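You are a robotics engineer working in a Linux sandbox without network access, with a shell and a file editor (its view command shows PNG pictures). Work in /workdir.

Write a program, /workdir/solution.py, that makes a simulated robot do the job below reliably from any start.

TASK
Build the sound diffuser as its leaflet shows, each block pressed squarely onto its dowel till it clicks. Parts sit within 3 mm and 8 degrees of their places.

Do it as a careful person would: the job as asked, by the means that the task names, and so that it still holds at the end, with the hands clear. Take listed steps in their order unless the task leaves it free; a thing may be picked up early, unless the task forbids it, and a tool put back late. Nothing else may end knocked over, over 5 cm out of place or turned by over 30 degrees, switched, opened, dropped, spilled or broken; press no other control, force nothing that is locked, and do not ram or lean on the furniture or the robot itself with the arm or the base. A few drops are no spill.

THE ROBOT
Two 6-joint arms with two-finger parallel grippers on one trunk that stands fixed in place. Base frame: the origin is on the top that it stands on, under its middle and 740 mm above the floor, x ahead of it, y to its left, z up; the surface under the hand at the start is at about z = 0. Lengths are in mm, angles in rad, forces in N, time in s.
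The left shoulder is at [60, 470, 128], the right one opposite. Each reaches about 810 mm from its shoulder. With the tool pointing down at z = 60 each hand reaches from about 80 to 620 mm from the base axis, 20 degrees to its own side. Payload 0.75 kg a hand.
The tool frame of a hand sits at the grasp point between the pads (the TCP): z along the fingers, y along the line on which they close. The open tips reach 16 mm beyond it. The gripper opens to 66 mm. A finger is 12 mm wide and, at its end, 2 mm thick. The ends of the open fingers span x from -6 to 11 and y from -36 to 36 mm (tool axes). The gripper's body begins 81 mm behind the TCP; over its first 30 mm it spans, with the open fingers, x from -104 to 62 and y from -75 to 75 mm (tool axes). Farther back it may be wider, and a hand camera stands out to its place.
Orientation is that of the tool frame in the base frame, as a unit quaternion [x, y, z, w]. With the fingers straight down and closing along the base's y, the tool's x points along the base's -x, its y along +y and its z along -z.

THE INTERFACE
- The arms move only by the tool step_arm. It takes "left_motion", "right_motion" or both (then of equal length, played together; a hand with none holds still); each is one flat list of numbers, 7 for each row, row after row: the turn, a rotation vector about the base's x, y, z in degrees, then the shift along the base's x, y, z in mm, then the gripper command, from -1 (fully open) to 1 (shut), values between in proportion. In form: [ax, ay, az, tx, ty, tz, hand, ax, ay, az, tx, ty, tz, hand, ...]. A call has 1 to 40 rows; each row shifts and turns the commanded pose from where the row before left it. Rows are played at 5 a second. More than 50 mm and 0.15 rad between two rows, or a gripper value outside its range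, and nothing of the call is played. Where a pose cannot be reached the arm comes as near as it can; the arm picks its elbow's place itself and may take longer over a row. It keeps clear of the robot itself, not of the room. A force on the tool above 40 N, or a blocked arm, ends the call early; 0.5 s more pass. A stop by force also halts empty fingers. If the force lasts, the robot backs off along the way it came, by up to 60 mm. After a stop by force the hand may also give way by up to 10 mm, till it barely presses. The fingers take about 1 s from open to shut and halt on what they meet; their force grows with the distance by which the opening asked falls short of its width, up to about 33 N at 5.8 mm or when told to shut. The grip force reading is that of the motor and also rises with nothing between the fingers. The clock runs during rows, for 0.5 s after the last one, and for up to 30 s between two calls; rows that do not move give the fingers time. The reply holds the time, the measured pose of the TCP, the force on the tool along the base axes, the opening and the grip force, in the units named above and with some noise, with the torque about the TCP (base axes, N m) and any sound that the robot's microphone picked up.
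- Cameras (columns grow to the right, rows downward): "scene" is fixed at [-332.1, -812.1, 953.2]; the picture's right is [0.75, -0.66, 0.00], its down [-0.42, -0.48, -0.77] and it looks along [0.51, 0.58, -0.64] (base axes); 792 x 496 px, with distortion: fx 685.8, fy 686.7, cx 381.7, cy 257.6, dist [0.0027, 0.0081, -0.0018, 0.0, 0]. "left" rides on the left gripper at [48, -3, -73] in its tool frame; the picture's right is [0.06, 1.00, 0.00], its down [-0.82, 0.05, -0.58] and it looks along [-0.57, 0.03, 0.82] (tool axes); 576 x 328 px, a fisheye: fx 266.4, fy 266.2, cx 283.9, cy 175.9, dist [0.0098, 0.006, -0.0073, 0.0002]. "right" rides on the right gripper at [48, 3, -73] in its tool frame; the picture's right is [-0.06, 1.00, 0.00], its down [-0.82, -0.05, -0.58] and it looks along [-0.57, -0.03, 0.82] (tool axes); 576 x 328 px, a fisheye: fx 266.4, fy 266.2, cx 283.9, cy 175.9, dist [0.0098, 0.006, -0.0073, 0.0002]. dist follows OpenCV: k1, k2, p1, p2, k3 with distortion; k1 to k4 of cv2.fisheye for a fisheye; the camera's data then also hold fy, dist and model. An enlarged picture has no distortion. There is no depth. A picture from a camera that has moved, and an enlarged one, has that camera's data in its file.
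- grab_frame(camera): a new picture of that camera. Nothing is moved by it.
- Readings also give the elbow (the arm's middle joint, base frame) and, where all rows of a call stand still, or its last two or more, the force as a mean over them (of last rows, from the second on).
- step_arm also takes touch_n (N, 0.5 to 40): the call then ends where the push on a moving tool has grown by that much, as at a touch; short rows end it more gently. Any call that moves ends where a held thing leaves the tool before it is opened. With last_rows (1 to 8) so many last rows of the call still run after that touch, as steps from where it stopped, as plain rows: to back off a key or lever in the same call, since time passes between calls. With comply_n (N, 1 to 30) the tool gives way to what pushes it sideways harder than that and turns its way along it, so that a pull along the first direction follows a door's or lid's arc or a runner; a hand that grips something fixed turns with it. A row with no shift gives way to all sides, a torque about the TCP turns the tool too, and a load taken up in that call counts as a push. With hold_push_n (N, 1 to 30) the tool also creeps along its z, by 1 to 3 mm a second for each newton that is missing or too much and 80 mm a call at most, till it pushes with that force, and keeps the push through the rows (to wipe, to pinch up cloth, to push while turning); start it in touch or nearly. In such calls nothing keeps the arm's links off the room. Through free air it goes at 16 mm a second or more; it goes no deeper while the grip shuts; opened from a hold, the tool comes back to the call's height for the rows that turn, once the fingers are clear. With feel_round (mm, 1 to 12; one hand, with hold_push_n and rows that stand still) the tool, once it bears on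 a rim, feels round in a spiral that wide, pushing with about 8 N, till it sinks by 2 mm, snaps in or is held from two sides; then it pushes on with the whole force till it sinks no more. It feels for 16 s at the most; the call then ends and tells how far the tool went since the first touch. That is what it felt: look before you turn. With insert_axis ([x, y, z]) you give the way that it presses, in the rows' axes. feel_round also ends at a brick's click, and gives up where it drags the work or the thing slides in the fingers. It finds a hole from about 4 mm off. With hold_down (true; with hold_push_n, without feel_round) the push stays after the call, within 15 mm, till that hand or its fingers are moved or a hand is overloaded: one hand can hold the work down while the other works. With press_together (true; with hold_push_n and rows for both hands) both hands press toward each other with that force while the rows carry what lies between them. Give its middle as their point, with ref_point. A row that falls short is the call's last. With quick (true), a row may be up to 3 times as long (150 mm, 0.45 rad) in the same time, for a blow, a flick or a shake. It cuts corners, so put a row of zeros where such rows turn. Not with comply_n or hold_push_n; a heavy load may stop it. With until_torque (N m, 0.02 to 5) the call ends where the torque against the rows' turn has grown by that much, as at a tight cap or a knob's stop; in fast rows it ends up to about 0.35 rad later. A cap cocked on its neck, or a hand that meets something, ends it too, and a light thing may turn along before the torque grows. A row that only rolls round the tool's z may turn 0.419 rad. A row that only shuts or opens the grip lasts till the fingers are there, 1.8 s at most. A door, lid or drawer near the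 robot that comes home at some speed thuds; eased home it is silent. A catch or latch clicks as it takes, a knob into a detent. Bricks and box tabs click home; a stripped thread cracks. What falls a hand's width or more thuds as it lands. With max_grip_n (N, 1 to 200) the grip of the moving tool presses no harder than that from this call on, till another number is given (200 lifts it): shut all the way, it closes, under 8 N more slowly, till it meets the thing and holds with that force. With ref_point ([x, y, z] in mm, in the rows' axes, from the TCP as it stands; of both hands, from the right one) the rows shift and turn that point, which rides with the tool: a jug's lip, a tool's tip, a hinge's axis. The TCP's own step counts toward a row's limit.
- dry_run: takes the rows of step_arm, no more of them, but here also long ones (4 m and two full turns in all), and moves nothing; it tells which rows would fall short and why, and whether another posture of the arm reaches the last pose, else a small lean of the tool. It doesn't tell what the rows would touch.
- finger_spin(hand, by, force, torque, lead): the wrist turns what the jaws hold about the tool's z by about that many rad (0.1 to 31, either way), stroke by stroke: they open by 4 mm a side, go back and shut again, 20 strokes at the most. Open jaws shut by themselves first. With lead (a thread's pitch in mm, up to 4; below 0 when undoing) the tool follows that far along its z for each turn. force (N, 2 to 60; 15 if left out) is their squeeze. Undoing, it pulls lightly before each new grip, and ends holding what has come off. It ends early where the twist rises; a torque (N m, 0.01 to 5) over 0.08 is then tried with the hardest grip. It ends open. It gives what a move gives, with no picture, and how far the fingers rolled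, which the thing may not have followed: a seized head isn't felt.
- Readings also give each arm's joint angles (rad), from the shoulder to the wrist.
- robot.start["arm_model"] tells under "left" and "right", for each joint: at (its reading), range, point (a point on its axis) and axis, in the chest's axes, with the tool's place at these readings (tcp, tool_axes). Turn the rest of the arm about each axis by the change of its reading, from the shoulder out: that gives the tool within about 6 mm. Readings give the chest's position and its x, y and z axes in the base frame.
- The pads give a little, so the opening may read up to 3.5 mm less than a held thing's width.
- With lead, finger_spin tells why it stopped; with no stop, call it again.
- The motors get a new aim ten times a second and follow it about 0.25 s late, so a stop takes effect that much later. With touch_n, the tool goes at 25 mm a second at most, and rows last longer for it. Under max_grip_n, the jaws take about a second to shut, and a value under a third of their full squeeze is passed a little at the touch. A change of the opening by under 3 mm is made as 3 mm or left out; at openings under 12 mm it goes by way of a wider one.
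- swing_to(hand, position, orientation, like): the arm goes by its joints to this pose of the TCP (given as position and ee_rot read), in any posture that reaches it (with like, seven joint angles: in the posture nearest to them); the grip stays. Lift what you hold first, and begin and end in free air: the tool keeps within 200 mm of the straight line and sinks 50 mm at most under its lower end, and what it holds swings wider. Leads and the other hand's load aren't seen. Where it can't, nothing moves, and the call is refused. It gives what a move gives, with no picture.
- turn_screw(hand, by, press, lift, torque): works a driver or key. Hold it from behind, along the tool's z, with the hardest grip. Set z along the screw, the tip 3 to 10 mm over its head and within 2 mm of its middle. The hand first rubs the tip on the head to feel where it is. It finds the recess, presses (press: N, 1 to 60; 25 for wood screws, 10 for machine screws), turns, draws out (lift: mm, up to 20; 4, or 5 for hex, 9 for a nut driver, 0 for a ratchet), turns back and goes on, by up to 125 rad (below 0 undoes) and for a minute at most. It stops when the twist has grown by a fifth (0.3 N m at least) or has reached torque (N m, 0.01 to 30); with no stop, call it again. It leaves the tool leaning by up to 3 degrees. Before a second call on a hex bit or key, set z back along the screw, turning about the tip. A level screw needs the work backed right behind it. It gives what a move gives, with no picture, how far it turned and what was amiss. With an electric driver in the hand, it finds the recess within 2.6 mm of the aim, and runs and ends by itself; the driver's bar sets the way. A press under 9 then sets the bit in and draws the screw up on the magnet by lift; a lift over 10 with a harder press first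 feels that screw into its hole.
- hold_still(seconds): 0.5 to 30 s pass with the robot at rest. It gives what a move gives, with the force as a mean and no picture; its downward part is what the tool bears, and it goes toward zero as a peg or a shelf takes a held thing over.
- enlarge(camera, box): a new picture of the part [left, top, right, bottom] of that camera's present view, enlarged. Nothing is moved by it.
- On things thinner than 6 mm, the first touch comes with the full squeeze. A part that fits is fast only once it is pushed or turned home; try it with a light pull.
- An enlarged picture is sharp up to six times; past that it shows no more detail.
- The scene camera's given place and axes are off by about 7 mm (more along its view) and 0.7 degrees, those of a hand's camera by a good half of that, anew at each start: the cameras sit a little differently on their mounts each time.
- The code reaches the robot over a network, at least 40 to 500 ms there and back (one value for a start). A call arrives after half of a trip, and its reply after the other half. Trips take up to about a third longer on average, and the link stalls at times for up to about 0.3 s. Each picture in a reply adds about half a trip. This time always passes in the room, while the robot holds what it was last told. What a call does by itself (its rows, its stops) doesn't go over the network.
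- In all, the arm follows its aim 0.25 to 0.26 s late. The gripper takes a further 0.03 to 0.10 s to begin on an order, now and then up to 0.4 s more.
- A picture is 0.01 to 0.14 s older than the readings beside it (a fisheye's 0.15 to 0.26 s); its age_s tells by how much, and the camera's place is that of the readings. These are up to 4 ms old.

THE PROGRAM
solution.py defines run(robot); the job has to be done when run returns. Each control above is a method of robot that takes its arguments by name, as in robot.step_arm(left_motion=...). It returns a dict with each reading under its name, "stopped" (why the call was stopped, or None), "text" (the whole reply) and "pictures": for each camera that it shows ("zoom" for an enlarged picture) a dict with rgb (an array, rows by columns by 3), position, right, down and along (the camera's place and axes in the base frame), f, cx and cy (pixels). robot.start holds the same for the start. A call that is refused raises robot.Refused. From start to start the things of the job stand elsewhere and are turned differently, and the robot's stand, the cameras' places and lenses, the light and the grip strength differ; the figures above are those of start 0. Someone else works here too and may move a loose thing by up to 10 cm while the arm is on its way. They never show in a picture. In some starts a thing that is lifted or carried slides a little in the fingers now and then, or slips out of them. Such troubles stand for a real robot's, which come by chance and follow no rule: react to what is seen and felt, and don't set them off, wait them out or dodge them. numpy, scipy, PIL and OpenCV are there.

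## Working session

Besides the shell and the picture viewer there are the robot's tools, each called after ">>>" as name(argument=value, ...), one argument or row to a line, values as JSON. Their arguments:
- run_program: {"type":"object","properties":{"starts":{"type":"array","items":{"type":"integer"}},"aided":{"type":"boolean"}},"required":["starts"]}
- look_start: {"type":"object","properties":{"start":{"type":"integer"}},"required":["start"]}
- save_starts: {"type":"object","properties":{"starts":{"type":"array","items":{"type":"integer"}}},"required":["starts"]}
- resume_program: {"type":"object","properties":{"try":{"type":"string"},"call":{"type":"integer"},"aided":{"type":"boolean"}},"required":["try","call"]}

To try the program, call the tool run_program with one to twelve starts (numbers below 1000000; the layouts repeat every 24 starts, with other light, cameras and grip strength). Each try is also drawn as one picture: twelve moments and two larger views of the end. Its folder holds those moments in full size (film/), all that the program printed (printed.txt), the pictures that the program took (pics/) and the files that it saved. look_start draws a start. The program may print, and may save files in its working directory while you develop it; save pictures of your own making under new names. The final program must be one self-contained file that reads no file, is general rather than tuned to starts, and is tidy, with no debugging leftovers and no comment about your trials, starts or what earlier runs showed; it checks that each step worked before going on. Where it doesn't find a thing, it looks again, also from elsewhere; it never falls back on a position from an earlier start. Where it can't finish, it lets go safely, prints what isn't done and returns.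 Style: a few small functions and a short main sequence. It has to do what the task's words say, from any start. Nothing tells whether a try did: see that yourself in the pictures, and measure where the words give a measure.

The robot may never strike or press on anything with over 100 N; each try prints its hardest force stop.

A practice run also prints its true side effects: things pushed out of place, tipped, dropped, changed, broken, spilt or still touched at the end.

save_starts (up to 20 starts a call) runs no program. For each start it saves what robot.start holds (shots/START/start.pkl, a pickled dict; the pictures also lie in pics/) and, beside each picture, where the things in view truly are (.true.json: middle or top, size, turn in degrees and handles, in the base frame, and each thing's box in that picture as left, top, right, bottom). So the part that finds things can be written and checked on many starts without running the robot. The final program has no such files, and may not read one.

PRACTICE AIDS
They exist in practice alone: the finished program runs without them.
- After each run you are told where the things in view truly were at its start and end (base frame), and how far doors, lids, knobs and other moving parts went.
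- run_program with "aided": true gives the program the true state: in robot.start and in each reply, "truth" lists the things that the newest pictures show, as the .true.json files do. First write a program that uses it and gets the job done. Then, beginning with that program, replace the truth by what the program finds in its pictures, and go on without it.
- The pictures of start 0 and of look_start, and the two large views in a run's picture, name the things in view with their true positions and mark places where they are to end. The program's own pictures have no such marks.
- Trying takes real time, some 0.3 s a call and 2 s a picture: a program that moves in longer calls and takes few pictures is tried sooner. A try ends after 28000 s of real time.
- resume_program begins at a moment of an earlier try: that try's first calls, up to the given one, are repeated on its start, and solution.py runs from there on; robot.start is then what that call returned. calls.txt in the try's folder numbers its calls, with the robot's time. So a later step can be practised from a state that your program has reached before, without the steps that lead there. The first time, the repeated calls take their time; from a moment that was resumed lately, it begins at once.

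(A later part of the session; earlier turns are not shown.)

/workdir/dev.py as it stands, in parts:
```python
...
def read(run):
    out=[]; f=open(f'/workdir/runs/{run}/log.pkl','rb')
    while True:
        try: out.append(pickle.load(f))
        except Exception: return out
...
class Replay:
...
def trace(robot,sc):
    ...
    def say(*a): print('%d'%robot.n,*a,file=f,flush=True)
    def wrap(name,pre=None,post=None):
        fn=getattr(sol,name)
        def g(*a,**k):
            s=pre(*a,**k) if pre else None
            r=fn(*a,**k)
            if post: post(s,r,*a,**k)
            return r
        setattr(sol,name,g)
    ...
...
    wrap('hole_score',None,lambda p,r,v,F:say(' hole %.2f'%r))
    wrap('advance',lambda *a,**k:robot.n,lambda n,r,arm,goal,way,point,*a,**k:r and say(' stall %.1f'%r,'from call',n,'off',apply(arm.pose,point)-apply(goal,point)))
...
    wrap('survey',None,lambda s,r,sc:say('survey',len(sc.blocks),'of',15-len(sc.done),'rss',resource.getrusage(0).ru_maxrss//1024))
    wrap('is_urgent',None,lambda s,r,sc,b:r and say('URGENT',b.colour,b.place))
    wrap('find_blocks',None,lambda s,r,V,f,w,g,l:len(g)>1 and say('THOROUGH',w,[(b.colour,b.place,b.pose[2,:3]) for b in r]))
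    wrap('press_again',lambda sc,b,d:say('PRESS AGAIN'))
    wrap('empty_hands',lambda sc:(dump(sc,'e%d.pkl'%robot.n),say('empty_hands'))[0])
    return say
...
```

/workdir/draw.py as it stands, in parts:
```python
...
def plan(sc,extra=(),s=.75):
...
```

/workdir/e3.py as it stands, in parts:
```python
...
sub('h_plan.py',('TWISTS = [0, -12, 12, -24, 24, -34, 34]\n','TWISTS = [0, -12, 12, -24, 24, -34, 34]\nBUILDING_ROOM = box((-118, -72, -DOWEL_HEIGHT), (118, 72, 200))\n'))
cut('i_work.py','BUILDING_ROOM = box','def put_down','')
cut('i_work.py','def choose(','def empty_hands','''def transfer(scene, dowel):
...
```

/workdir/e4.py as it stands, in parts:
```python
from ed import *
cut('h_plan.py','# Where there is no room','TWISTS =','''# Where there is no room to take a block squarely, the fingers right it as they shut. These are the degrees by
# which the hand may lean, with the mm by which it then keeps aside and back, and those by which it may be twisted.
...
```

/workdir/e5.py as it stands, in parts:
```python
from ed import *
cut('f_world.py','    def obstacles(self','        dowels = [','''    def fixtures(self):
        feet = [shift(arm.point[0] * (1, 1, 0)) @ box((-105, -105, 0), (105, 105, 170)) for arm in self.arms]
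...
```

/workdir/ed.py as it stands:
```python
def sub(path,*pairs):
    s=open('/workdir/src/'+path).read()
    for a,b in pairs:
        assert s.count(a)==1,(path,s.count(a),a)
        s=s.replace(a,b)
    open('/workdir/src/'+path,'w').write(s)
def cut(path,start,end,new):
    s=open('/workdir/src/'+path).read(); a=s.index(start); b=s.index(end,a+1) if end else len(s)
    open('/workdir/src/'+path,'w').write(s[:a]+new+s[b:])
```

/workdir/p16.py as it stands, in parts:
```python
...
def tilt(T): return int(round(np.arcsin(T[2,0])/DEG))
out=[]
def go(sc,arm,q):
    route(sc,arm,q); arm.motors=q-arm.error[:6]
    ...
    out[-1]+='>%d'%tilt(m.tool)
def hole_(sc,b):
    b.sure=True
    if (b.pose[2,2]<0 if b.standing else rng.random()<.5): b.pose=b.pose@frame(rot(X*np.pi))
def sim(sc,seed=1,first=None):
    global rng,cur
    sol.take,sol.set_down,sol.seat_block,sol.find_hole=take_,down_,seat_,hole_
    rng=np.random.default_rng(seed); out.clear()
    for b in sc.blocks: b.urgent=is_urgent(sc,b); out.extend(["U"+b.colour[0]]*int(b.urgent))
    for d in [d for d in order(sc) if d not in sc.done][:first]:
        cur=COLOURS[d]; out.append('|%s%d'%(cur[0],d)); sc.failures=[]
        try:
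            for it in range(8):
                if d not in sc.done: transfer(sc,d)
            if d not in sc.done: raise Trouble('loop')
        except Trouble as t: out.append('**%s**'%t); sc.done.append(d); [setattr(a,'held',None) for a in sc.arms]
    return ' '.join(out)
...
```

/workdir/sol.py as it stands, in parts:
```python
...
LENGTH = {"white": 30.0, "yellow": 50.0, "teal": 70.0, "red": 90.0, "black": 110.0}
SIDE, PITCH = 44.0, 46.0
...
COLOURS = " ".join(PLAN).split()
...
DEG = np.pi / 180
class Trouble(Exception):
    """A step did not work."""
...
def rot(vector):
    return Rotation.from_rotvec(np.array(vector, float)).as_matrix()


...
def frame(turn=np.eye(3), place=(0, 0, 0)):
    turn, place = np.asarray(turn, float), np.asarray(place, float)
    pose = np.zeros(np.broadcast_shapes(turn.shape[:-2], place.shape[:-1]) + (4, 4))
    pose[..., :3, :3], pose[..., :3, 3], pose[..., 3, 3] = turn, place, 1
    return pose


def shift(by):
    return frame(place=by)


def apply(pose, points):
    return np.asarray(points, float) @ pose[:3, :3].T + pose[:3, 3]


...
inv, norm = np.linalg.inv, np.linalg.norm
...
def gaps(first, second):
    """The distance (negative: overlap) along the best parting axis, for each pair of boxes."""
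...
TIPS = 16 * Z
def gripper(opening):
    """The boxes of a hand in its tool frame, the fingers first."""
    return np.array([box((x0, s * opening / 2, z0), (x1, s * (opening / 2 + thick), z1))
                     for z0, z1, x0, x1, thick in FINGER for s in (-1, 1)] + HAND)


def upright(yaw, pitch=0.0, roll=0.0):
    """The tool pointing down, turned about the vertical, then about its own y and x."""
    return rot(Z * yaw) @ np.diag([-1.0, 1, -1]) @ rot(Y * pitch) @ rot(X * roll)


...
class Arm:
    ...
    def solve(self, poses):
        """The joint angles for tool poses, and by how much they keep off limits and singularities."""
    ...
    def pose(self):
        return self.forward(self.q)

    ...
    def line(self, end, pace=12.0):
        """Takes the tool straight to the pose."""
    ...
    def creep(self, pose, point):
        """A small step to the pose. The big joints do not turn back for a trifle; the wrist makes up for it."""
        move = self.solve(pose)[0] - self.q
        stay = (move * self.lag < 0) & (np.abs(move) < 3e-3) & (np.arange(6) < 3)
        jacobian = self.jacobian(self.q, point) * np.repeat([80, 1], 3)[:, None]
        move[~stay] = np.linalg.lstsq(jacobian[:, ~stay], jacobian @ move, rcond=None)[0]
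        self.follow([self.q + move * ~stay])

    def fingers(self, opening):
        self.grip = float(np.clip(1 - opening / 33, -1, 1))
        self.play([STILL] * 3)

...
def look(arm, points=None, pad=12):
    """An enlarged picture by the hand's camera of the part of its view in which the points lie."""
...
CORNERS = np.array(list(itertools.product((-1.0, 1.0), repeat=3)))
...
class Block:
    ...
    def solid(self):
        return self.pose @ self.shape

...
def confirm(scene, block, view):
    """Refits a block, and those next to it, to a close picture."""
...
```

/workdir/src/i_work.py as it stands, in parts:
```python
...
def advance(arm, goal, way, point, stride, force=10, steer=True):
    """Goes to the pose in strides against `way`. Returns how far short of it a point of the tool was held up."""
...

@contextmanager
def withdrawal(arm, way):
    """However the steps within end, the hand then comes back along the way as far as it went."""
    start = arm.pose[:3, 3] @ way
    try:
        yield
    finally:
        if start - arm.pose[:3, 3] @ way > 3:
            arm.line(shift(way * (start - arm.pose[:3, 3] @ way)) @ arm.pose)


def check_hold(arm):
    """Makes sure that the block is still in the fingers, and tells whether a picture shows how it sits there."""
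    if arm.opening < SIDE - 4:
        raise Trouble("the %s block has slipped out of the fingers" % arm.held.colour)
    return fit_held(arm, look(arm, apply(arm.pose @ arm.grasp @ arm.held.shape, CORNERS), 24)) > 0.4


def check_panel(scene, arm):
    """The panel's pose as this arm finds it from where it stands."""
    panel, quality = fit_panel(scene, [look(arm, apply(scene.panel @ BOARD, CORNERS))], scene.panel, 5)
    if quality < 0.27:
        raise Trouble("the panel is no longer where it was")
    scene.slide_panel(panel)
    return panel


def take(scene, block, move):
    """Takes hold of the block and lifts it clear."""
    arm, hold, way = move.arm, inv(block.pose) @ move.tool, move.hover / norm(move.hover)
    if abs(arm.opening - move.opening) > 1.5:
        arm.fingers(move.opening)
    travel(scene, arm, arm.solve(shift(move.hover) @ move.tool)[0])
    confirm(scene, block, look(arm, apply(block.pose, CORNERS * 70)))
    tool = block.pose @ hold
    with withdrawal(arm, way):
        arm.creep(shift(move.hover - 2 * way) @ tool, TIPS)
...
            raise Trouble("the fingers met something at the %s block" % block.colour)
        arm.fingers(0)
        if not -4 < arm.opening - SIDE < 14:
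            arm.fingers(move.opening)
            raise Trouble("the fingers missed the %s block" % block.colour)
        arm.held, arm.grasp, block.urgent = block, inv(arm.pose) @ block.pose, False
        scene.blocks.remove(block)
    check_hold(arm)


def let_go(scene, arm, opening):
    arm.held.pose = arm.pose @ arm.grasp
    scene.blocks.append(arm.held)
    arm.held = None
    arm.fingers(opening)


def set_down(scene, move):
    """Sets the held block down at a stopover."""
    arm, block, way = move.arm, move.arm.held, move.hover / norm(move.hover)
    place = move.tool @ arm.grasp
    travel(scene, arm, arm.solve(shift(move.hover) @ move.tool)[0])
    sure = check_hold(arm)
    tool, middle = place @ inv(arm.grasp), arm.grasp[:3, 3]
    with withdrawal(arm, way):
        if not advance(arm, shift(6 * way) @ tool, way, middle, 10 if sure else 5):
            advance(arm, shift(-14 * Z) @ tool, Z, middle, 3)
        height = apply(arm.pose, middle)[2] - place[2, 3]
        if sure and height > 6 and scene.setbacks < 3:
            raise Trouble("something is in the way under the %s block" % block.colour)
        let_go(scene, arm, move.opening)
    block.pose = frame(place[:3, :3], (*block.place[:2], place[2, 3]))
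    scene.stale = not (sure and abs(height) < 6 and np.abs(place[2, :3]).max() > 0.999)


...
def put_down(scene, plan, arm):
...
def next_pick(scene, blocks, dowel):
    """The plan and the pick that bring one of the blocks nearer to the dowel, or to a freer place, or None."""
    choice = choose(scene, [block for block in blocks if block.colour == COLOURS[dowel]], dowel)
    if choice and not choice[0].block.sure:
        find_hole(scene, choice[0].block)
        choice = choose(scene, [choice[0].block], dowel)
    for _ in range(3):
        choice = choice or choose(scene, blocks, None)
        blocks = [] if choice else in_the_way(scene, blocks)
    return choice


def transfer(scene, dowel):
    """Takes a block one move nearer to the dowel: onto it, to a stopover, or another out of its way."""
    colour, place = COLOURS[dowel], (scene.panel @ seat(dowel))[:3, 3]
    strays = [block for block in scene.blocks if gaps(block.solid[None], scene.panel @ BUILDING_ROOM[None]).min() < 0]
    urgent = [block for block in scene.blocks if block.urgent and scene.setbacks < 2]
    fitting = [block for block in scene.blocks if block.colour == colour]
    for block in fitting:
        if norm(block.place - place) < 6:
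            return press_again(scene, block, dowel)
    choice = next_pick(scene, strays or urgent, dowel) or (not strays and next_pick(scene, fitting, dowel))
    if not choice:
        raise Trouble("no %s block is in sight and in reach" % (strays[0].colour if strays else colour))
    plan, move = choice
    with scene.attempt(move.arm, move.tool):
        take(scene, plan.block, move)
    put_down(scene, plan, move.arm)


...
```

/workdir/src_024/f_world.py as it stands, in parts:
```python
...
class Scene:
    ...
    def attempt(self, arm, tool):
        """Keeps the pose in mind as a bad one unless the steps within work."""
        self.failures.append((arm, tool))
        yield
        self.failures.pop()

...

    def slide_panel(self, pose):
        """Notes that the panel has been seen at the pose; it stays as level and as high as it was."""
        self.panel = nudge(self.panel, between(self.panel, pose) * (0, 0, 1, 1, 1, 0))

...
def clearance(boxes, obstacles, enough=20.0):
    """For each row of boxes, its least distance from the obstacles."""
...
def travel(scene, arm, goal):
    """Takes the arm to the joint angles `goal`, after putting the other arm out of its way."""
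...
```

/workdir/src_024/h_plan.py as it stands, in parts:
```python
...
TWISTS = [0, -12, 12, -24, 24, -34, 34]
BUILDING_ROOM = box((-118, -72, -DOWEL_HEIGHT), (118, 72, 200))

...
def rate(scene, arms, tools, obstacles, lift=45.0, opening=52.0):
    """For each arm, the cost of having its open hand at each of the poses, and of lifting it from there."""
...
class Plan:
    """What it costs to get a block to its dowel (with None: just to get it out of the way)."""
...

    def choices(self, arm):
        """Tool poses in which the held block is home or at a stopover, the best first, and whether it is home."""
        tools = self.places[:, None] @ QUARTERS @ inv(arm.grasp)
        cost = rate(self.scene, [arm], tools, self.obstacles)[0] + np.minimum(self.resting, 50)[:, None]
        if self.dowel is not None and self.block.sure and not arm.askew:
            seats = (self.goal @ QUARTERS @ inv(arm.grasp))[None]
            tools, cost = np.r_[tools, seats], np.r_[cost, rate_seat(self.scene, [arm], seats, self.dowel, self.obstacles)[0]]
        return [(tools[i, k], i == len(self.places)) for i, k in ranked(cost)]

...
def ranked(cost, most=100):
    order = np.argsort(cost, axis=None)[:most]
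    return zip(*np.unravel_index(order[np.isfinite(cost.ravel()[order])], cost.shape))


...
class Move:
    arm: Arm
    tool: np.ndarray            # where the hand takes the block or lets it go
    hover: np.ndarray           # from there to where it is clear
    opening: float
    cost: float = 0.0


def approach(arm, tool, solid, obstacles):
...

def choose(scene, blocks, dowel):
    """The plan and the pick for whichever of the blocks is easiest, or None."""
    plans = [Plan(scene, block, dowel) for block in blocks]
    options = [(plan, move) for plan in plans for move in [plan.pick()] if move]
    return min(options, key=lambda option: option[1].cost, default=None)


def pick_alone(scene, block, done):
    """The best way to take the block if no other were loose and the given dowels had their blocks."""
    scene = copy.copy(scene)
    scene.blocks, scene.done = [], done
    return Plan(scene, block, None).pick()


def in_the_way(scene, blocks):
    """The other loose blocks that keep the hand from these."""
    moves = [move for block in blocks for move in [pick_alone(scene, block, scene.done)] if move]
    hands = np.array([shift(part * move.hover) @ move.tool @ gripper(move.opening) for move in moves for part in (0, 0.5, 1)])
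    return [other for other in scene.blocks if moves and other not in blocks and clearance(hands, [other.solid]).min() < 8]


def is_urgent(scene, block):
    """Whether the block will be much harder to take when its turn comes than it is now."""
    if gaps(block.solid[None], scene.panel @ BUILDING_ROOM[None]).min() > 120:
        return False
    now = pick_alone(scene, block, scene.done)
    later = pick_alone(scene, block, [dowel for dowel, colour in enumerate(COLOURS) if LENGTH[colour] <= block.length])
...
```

```bash
cd /workdir && cat > /tmp/e.py <<'E'
import sys; sys.path.insert(0,'/workdir')
from ed import *
sub('h_plan.py',
('''    cost: float = 0.0
''','''    cost: float = 0.0
    slide: tuple = (0, 0, 0)    # how the block is pushed over the table, if it is not taken
'''),
('''    def choices(self, arm):''','''    def shove(self):
        """For a block that fixed things hem in: a push by the shut fingers toward where it is easily taken, or None."""
        def easy(pose):
            pick = Plan(self.scene.bare(), Block(self.block.colour, pose), None).pick()
            return pick and pick.cost < AWKWARD

        block, halves = self.block, self.block.solid[:3, :3].T
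        height, sides = np.abs(halves[:, 2]).sum(), [s * half for half in halves for s in (-1, 1) if abs(half[2]) < 8]
        if height > 28 or easy(block.pose):
            return None
        for distance, turn, side in itertools.product((30, 70, 120, 170), (0, -8 * DEG, 8 * DEG), sides):
            spot, heading = block.place + side + height * Z, np.arctan2(-side[1], -side[0]) + turn
            way = rot(Z * heading) @ X
            path = shift(np.outer(np.linspace(0, distance, 6), way))
            poses = path @ frame(rot(Z * turn), spot) @ shift(-spot) @ block.pose
            if clearance((shift(6 * Z) @ poses[1:] @ block.shape)[:, None], self.obstacles).min() < 0:
                continue
            tools = frame([upright(heading + yaw * DEG, pitch * DEG) for yaw in (-90, 90) for pitch in range(-45, 46, 15)],
                          spot - 20 * way) @ shift(4 * Z)
            cost = (rate(self.scene, self.scene.arms, path[:, None] @ tools, self.obstacles, opening=0)
                    + rate(self.scene, self.scene.arms, path[:, None] @ tools @ shift(-60 * Z), self.obstacles, 0, 66)).max(1)
            for a, i in ranked(cost, 1):
                if easy(poses[-1]):
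                    return Move(self.scene.arms[a], tools[i], -60 * tools[i, :3, 2], 0, AWKWARD + cost[a, i], distance * way)
        return None

    def choices(self, arm):'''),
('''BUILDING_ROOM =''','''AWKWARD = 8.0       # the cost from which on a block is rather pushed to a better place first
BUILDING_ROOM ='''))
cut('h_plan.py','def choose(',None,'''def choose(scene, blocks, dowel):
    """The plan and the first move for whichever of the blocks is easiest, or None."""
    plans = [Plan(scene, block, dowel) for block in blocks]
    options = [(plan, move) for plan in plans for move in [plan.pick()] if move]
    if all(move.cost > AWKWARD for _, move in options):
        options += [(plan, move) for plan in plans for move in [plan.shove()] if move]
    return min(options, key=lambda option: option[1].cost, default=None)


def in_the_way(scene, blocks):
    """The other loose blocks that keep the hand from these."""
    choices = [choice for block in blocks for choice in [choose(scene.bare(), [block], None)] if choice]
    swept = np.array([shift(step) @ np.r_[move.tool @ gripper(move.opening), [plan.block.solid]] for plan, move in choices
                      for end in (move.hover, move.slide) for step in np.linspace(0, end, 5)])
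    return [other for other in scene.blocks if choices and other not in blocks and clearance(swept, [other.solid]).min() < 8]


def is_urgent(scene, block):
    """Whether the block will be much harder to take when its turn comes than it is now."""
    if gaps(block.solid[None], scene.panel @ BUILDING_ROOM[None]).min() > 120:
        return False
    later = scene.bare()
    later.done = [dowel for dowel, colour in enumerate(COLOURS) if LENGTH[colour] <= block.length]
    now, then = (choose(state, [block], None) for state in (scene.bare(), later))
    return bool(now) and (not then or then[1].cost > now[1].cost + 4)
''')
sub('f_world.py',('''    def slide_panel(self, pose):''','''    def bare(self):
        """The same scene without its loose blocks."""
        scene = copy.copy(self)
        scene.blocks = []
        return scene

    def slide_panel(self, pose):'''))
cut('i_work.py','def take(','def let_go','''@contextmanager
def hand_at(scene, block, move):
    """Brings the hand to the block, as a close look shows it, for the steps within."""
    arm, hold, way = move.arm, inv(block.pose) @ move.tool, move.hover / norm(move.hover)
    if abs(arm.opening - move.opening) > 1.5:
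        arm.fingers(move.opening)
    travel(scene, arm, arm.solve(shift(move.hover) @ move.tool)[0])
    confirm(scene, block, look(arm, apply(block.pose, CORNERS * 70)))
    tool = block.pose @ hold
    with scene.attempt(arm, move.tool), withdrawal(arm, way):
        arm.creep(shift(move.hover - 2 * way) @ tool, TIPS)
        if advance(arm, tool, way, TIPS, 10) > 3:
            raise Trouble("the fingers met something at the %s block" % block.colour)
        yield tool


def take(scene, block, move):
    """Takes hold of the block and lifts it clear."""
    arm = move.arm
    with hand_at(scene, block, move):
        arm.fingers(0)
        if not -4 < arm.opening - SIDE < 14:
            arm.fingers(move.opening)
            raise Trouble("the fingers missed the %s block" % block.colour)
        arm.held, arm.grasp, block.urgent = block, inv(arm.pose) @ block.pose, False
        scene.blocks.remove(block)
    with scene.attempt(arm, move.tool):
        check_hold(arm)


def push(scene, block, move):
    """Slides the block over the table, by no more than is safe without another look."""
    arm, way, scene.stale = move.arm, move.slide / norm(move.slide), True
    distance = min(norm(move.slide), 90)
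    with hand_at(scene, block, move) as tool:
        short = advance(arm, shift((distance + 10) * way) @ tool, -way, TIPS, 10)
        arm.line(shift(-6 * way) @ arm.pose)
        block.pose = shift((distance - short) * way) @ block.pose
        if short > distance / 2:
            raise Trouble("the %s block does not slide" % block.colour)


''')
sub('i_work.py',('''    with scene.attempt(move.arm, move.tool):
        take(scene, plan.block, move)
    put_down(scene, plan, move.arm)
''','''    if np.any(move.slide):
        return push(scene, plan.block, move)
    take(scene, plan.block, move)
    put_down(scene, plan, move.arm)
'''),
('''        if sure and height > 6 and scene.setbacks < 3:
''','''        if sure and height > 8 and scene.setbacks < 3:
            scene.blocks.append(Block(block.colour, place))     # stands for the unknown thing till the next look
'''),
('''block.urgent and scene.setbacks < 2]''','''block.urgent and scene.setbacks < 3]'''),
('''    if choice and not choice[0].block.sure:''','''    if choice and not choice[0].block.sure and not np.any(choice[1].slide):'''))
s=open('/workdir/dev.py').read()
s=s.replace("    wrap('press_again'","    wrap('push',lambda sc,b,m:say('PUSH',m.arm.side,b.colour,b.place,tl(m.tool),m.slide,'cost %.1f'%m.cost))\n    wrap('press_again'")
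open('/workdir/dev.py','w').write(s)
s=open('/workdir/p16.py').read()
s=s.replace("def hole_(","""def push_(sc,b,m):
    a=m.arm; a.opening=0; go(sc,a,a.solve(shift(m.hover)@m.tool)[0]); by=m.slide*min(1,90/norm(m.slide)); u=by/norm(by)
    ax=max([s*h for h in b.pose[:3,:3].T for s in (1,-1)],key=lambda h:h@u); spot=b.place-ax*norm(b.solid[:3,:3].T@ax)
    b.pose=shift(by)@frame(rot(Z*np.cross(ax,u)[2]),spot)@shift(-spot)@b.pose; a.motors=a.solve(shift(m.hover+by)@m.tool)[0]-a.error[:6]; a.opening=66; b.urgent=is_urgent(sc,b)
    out.append('!PUSH%s%s%d(%d,%d)'%(a.side[0],b.colour[0],tilt(m.tool),*m.slide[:2]))
def hole_(""").replace("sol.take,sol.set_down","sol.push=push_; sol.take,sol.set_down").replace("range(8)","range(14)")
open('/workdir/p16.py','w').write(s)
E
python3 /tmp/e.py && ./build.sh && (python3 p16.py 024_start41 024_start42 > /tmp/u0.txt 2>&1 & python3 p16.py 024_start60 024_start47; wait; cat /tmp/u0.txt)
```

```text
024_start60 0 52s Ub |w3 Ltl0>0 Lbl15~12(3)>15 Ls-15>-15 |w11 Ls0>0 |w5 Ls0>0 |y1 Rs-30>-30 |y12 Rs0>0 |y9 Rs0>0 |t7 Rl30>-60 Ls0>0 |t4 Rl30>-60 Rs0>0 |t10 Rl0>0 Rl45>-45 Ls0>0 |r8 Ll0>0 Ll45>-45 Rs-15>-15 |r0 Rl-30~12(3)>60 Ls0>0 |r14 Ll-30~12(6)>-30 Ll30>-60 Rs0>0 |b2 Ll30>-60 Ls-30>-30 |b13 Ll-30>60 Rs-15>-15 |b6 Rl1~28(10)>0 Rl45>-45 Ls-15>-15
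024_start47 0 64s Ur |w3 Rrl-45~27(15)>-47 Ls-15>-15 |w11 Ls0>0 |w5 Ls0>0 |y1 Rs0>0 Ls0>0 |y12 Rs0>0 |y9 Rs0>0 |t7 Rs15>15 Ls0>0 |t4 Rl15>-75 Rs0>0 |t10 Ll15>-75 Ls0>0 |r8 Rl20>-75 Rs-15>-15 |r0 Rl30>-60 Ls0>0 |r14 Ll0~28(10)>0 Ll45>-45 Rs0>0 |b2 Ll-30>60 Ls-30>-30 |b13 Ll0>0 Ll45>-45 Rs-15>-15 |b6 Rl-60>30 Ls-15>-15
024_start41 0 60s Ub |w5 !PUSHrb-45(-3,-69) Rbl0~25(6)>0 Ls0>0 |w11 Ls0>0 |w3 Ls0>0 Rs0>0 |y1 Rs0>0 |y12 Rs0>0 |y9 Rs0>0 |t10 Ll15>-75 Ls0>0 |t7 Rl15>-75 Rs0>0 |t4 Rl15>-75 Rs0>0 |r0 Ll30>-60 Ls-15>-15 |r8 Rl0~12(4)>0 Rl30>-60 Rs0>0 |r14 Ll15>-75 Rs0>0 |b6 Ll15>-75 Rs-15>-15 |b2 Ll-15>-15 Ll45>-45 Rs-15>-15 |b13 Rl0>0 Rl45>-45 Rs0>0
024_start42 0 33s |w11 Rs-30>-30 |w5 Ls0>0 Rs0>0 |w3 Ls-15>-15 |y12 Rs0>0 |y9 Rs1>0 |y1 Rs0>0 |t10 Rs0>0 |t7 Rl15>-75 Rs0>0 |t4 Ll15>-75 Ls0>0 |r14 Rl0>0 Rl45>-45 Ls0>0 |r8 Ll0>0 Ll45>-45 Rs0>0 |r0 Ll30~18(9)>30 Ll45>-45 Rs0>0 |b13 Ls0>0 Rs-15>-15 |b6 Ll30>-60 Rs0>0 |b2 Rl15>15 Rl30>-60 Rs0>0
```

```bash
cd /workdir; ls; ls runs | tail -30; ls runs/024_start41 | head -50; cat resume.txt; cat wrapper.py; wc -l src/*.py sol.py
```

```text
__pycache__
adv.pkl
build.sh
cal1.py
cal2.py
cal3.py
cal4.py
cal5.py
dev.py
draw.py
e1.py
e2.py
e3.py
e4.py
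e5.py
ed.py
ev.py
exp.py
geo.py
harvest.py
k1.py
k2.py
k3.py
k4.py
kin.py
lay.py
layouts.pkl
p1.py
p10.py
p11.py
p12.py
p13.py
p14.py
p15.py
p16.py
p17.py
p18.py
p19.py
p2.py
p3.py
p4.py
p5.py
p6.py
p7.py
p8.py
p9.py
pics
plot.py
ps.sh
q1.py
q2.py
q3.py
q4.py
q5.py
q6.py
q7.py
q8.py
q9.py
r1.py
r10.py
r11.py
r12.py
r13.py
r14.py
r15.py
r16.py
r2.py
r3.py
r4.py
r5.py
r6.py
r7.py
r8.py
r9.py
resume.txt
runs
shots
show.py
sol.py
sol017.py
sol019.py
sol024.py
solution.py
src
src_016
src_017
src_019
src_024
st.py
start0
t1.py
t2.py
t3.py
tab.py
true_views.pkl
u1.py
u2.py
u3.py
u4.py
u5.py
u6.py
u7.py
u8.py
v1.py
v2.py
v3.py
wrapper.py
017_start31
017_start32
017_start33
017_start34
017_start45
018_start26
019_start24
019_start35
019_start36
019_start37
019_start39
019_start43
019_start44
019_start46
019_start49
019_start54
020_start36
021_start36
022_start36
023_start36
024_start38
024_start40
024_start41
024_start42
024_start47
024_start50
024_start51
024_start55
024_start56
024_start60
calls.txt
e1185.pkl
e1219.pkl
e1253.pkl
e1287.pkl
e1321.pkl
e1355.pkl
e1389.pkl
e1423.pkl
e161.pkl
e46.pkl
e955.pkl
film
film.png
log.pkl
out.txt
pics
printed.txt
s1007.pkl
s1037.pkl
s1089.pkl
s111.pkl
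s1120.pkl
s1185.pkl
s1219.pkl
s1253.pkl
s1287.pkl
s1321.pkl
s1355.pkl
s1389.pkl
s1423.pkl
s196.pkl
s226.pkl
s254.pkl
s299.pkl
s336.pkl
s373.pkl
s403.pkl
s439.pkl
s470.pkl
s511.pkl
s540.pkl
s566.pkl
s607.pkl
s637.pkl
s665.pkl
s714.pkl
s744.pkl
s771.pkl
s80.pkl
019_start36 s81
import sys; sys.path.insert(0,'/workdir')
import sol,dev,traceback
def run(robot):
    robot,sc=dev.begin(robot); say=dev.trace(robot,sc)
    sol.Scene=lambda r:sc; sol.print=lambda *a:(say('>>>',*a),print(*a))
    if sc.panel is not None: sol.learn_arms=lambda sc:None
    order=sol.order; sol.order=lambda sc:[d for d in order(sc) if d not in sc.done]
    try: sol.run(robot)
    except Exception: say(traceback.format_exc()); print(traceback.format_exc())
   123 src/a_geo.py
   166 src/b_arm.py
   166 src/c_view.py
   109 src/d_panel.py
   177 src/e_blocks.py
   181 src/f_world.py
   207 src/g_survey.py
   247 src/h_plan.py
   331 src/i_work.py
  1707 sol.py
  3414 total
```

```bash
cd /workdir; cat dev.py; cat build.sh
```

```text
"""Dev only: records replies for offline replay."""
import pickle,numpy as np,cv2,time,resource
def pack(r):
    r=dict(r); r['pictures']={k:{**p,'rgb':cv2.imencode('.png',p['rgb'])[1].tobytes()} for k,p in r.get('pictures',{}).items()}; return r
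def unpack(r):
    r=dict(r); r['pictures']={k:{**p,'rgb':cv2.imdecode(np.frombuffer(p['rgb'],'u1'),1)} for k,p in r['pictures'].items()}; return r
class Rec:
    def __init__(s,robot):
        s.robot=robot; s.start=robot.start; s.Refused=robot.Refused; s.f=open('log.pkl','wb'); s.n=0; s.put(('start',{},pack(robot.start)))
    def put(s,x): pickle.dump(x,s.f); s.f.flush()
    def __getattr__(s,name):
        def call(**k):
            r=getattr(s.robot,name)(**k); s.n+=1; s.put((name,k,pack(r))); s.last=r; return r
        return call
def read(run):
    out=[]; f=open(f'/workdir/runs/{run}/log.pkl','rb')
    while True:
        try: out.append(pickle.load(f))
        except Exception: return out
class End(BaseException): pass
class Replay:
    Refused=type('Refused',(Exception,),{})
    def __init__(s,run,stop=None): s.L=read(run); s.start=unpack(s.L[0][2]); s.n=0; s.stop=stop or len(s.L)-1
    def __getattr__(s,name):
        def call(**k):
            if s.n>=s.stop: raise End('end')
            s.n+=1; n,kk,r=s.L[s.n]
            if n!=name: raise End(f'diverged at {s.n}: {name} vs {n}')
            s.last=unpack(r); return s.last
        return call
def views(run):
    """All hand views of a log, with the arms."""
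    import sol
    R=Replay(run); sc=sol.Scene(R); V=[]; arms={a.side:a for a in sc.arms}
    for i,(n,k,r) in enumerate(R.L[1:],1):
        if n=='enlarge' and k['camera']=='scene': pass
        elif n=='enlarge': v=sol.View(unpack(r)['pictures']['zoom'],arms.get(k['camera'])); v.call=i; V.append(v)
        elif 'left_position' in r:
            for h,a in arms.items():
                if h+'_motion' in k or n!='step_arm': a.read(r)
    return sc,V
def calibrated(run):
    sc,V=views(run); sc.panel,err=pickle.load(open(f'/workdir/runs/{run}/cal.pkl','rb'))
    for a,e in zip(sc.arms,err): a.error=e
    for v in V:
        if v.arm: v.update()
    return sc,V
SURVEYS=['013_start%d'%s for s in (3,4,10,15,17,18,21,23)]+['008_start1']
def true_blocks(s):
    import geo,sol
    out=[]
    for t in geo.truth(s%24):
        if 'block' in t['name']:
            R=sol.rot(sol.Z*t['yaw']*sol.DEG)
            if t['tilt']>45: R=R@sol.rot(sol.Y*np.pi/2)
            out.append(sol.Block(t['name'].split()[0],sol.frame(R,t['centre']),True))
    return out
def survey(run):
    sc,V=calibrated(run); n=5 if run[:3]=='008' else 6
    return sc,[[v for v in V if v.arm is a][-n:] for a in sc.arms],V
def dump(sc,name):
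    pickle.dump(dict(panel=sc.panel,err=[a.error for a in sc.arms],shelf=sc.shelf,mat=sc.mat,done=list(sc.done),blocks=None if sc.blocks is None else [(b.colour,b.pose,b.sure,b.urgent) for b in sc.blocks],
        arms=[(a.lag,a.grip,a.strain) for a in sc.arms],setbacks=sc.setbacks,stale=sc.stale,held=[(a.held.colour,a.held.pose,a.held.sure,a.grasp) if a.held else None for a in sc.arms]),open(name,'wb'))
def restore(sc,name):
    import sol
    d=pickle.load(open(name,'rb')); sc.panel,sc.shelf,sc.mat,sc.done=d['panel'],d['shelf'],d['mat'],d['done']
    sc.blocks=None if d['blocks'] is None else [sol.Block(*b) for b in d['blocks']]; sc.stale=d.get('stale',False)
    for a,h in zip(sc.arms,d.get('held',[])):
        if h: a.held,a.grasp=sol.Block(*h[:3]),h[3]
    for a,e,(l,g,st) in zip(sc.arms,d['err'],d['arms']): a.error,a.lag,a.grip,a.strain=e,l,g,st
    return sc
def trace(robot,sc):
    """Logs the main steps of sol to out.txt."""
    import sol,functools; from sol import DEG,norm,between,apply,inv
    np.set_printoptions(suppress=True,linewidth=250,precision=1); f=open('out.txt','w'); t0=time.time()
    def say(*a): print('%d'%robot.n,*a,file=f,flush=True)
    def wrap(name,pre=None,post=None):
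        fn=getattr(sol,name)
        def g(*a,**k):
            s=pre(*a,**k) if pre else None
            r=fn(*a,**k)
            if post: post(s,r,*a,**k)
            return r
        setattr(sol,name,g)
    tl=lambda T:'tilt %d/%d'%(round(np.arcsin(T[2,0])/DEG),round(np.arcsin(T[2,1])/DEG))
    st=lambda s:np.r_[s[:3]/DEG,s[3:]]
    def tr(sc,d): dump(sc,'s%d.pkl'%robot.n); say('--- dowel',d,sol.COLOURS[d],'sim %d real %d cpu %d'%(max(a.reply['time'] for a in sc.arms),time.time()-t0,time.process_time()))
    wrap('transfer',tr)
    wrap('take',lambda sc,b,m:say('take',m.arm.side,b.colour,'S' if b.standing else 'L',b.place,tl(m.tool),'open',m.opening,'cost %.1f'%m.cost,'grasp',(inv(m.tool)@b.pose)[:3,3]))
    wrap('set_down',lambda sc,m:say('set_down',(m.tool@m.arm.grasp)[:3,3],tl(m.tool)))
    wrap('seat_block',lambda sc,m,d:say('seat',m.tool[:3,3],tl(m.tool)))
    wrap('confirm',lambda sc,b,v:b.pose,lambda p,r,sc,b,v:say(' confirm',st(between(p,b.pose))[2:]))
    wrap('fit_held',lambda a,v:a.grasp,lambda p,r,a,v:say(' held q%.2f'%r,st(between(p,a.grasp))[[1,3,4,5]],'gap',a.opening))
    wrap('fit_panel',None,lambda p,r,sc,V,pose,reach:say(' panel q%.2f'%r[1],st(between(pose,r[0]))))
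    wrap('hole_score',None,lambda p,r,v,F:say(' hole %.2f'%r))
    wrap('advance',lambda *a,**k:robot.n,lambda n,r,arm,goal,way,point,*a,**k:r and say(' stall %.1f'%r,'from call',n,'off',apply(arm.pose,point)-apply(goal,point)))
    wrap('lower_onto_dowel',lambda *a:robot.n,lambda n,r,sc,arm,d,home:say(' lowered',r,'in',robot.n-n,st(between(home,arm.pose@arm.grasp))))
    wrap('press_home',lambda a,p,l,F:(robot.n,a.pose[2,3]),lambda s,r,a,p,l,F:say(' press',F[0],'calls',robot.n-s[0],'clicked',a.clicked,'dz %.1f'%(a.pose[2,3]-s[1])))
    wrap('survey',None,lambda s,r,sc:say('survey',len(sc.blocks),'of',15-len(sc.done),'rss',resource.getrusage(0).ru_maxrss//1024))
    wrap('is_urgent',None,lambda s,r,sc,b:r and say('URGENT',b.colour,b.place))
    wrap('find_blocks',None,lambda s,r,V,f,w,g,l:len(g)>1 and say('THOROUGH',w,[(b.colour,b.place,b.pose[2,:3]) for b in r]))
    wrap('push',lambda sc,b,m:say('PUSH',m.arm.side,b.colour,b.place,tl(m.tool),m.slide,'cost %.1f'%m.cost))
    wrap('press_again',lambda sc,b,d:say('PRESS AGAIN'))
    wrap('empty_hands',lambda sc:(dump(sc,'e%d.pkl'%robot.n),say('empty_hands'))[0])
    return say
def begin(robot):
    """A recorded robot and a scene; resumed from resume.txt if robot.start is not a true start."""
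    import sol
    if robot.start['time']<.5:
        R=Rec(robot); return R,sol.Scene(R)
    run,f=open('/workdir/resume.txt').read().split(); n=int(f.lstrip('se')); L=read(run); now=robot.start
    R=Rec.__new__(Rec); R.robot=robot; R.Refused=robot.Refused; R.f=open('log.pkl','wb'); R.n=n; R.start=unpack(L[0][2])
    for i,(a,k,r) in enumerate(L[:n+1]): R.put((a,k,r if i==0 else {**r,'pictures':{}}))
    sc=restore(sol.Scene(R),f'/workdir/runs/{run}/{f}.pkl'); last=[r for a,k,r in L[:n+1] if 'left_position' in r][-1]
    for a in sc.arms: a.read(last); a.clicked=False
    return R,sc
#!/bin/bash
cat src/[a-z]_*.py > sol.py
```

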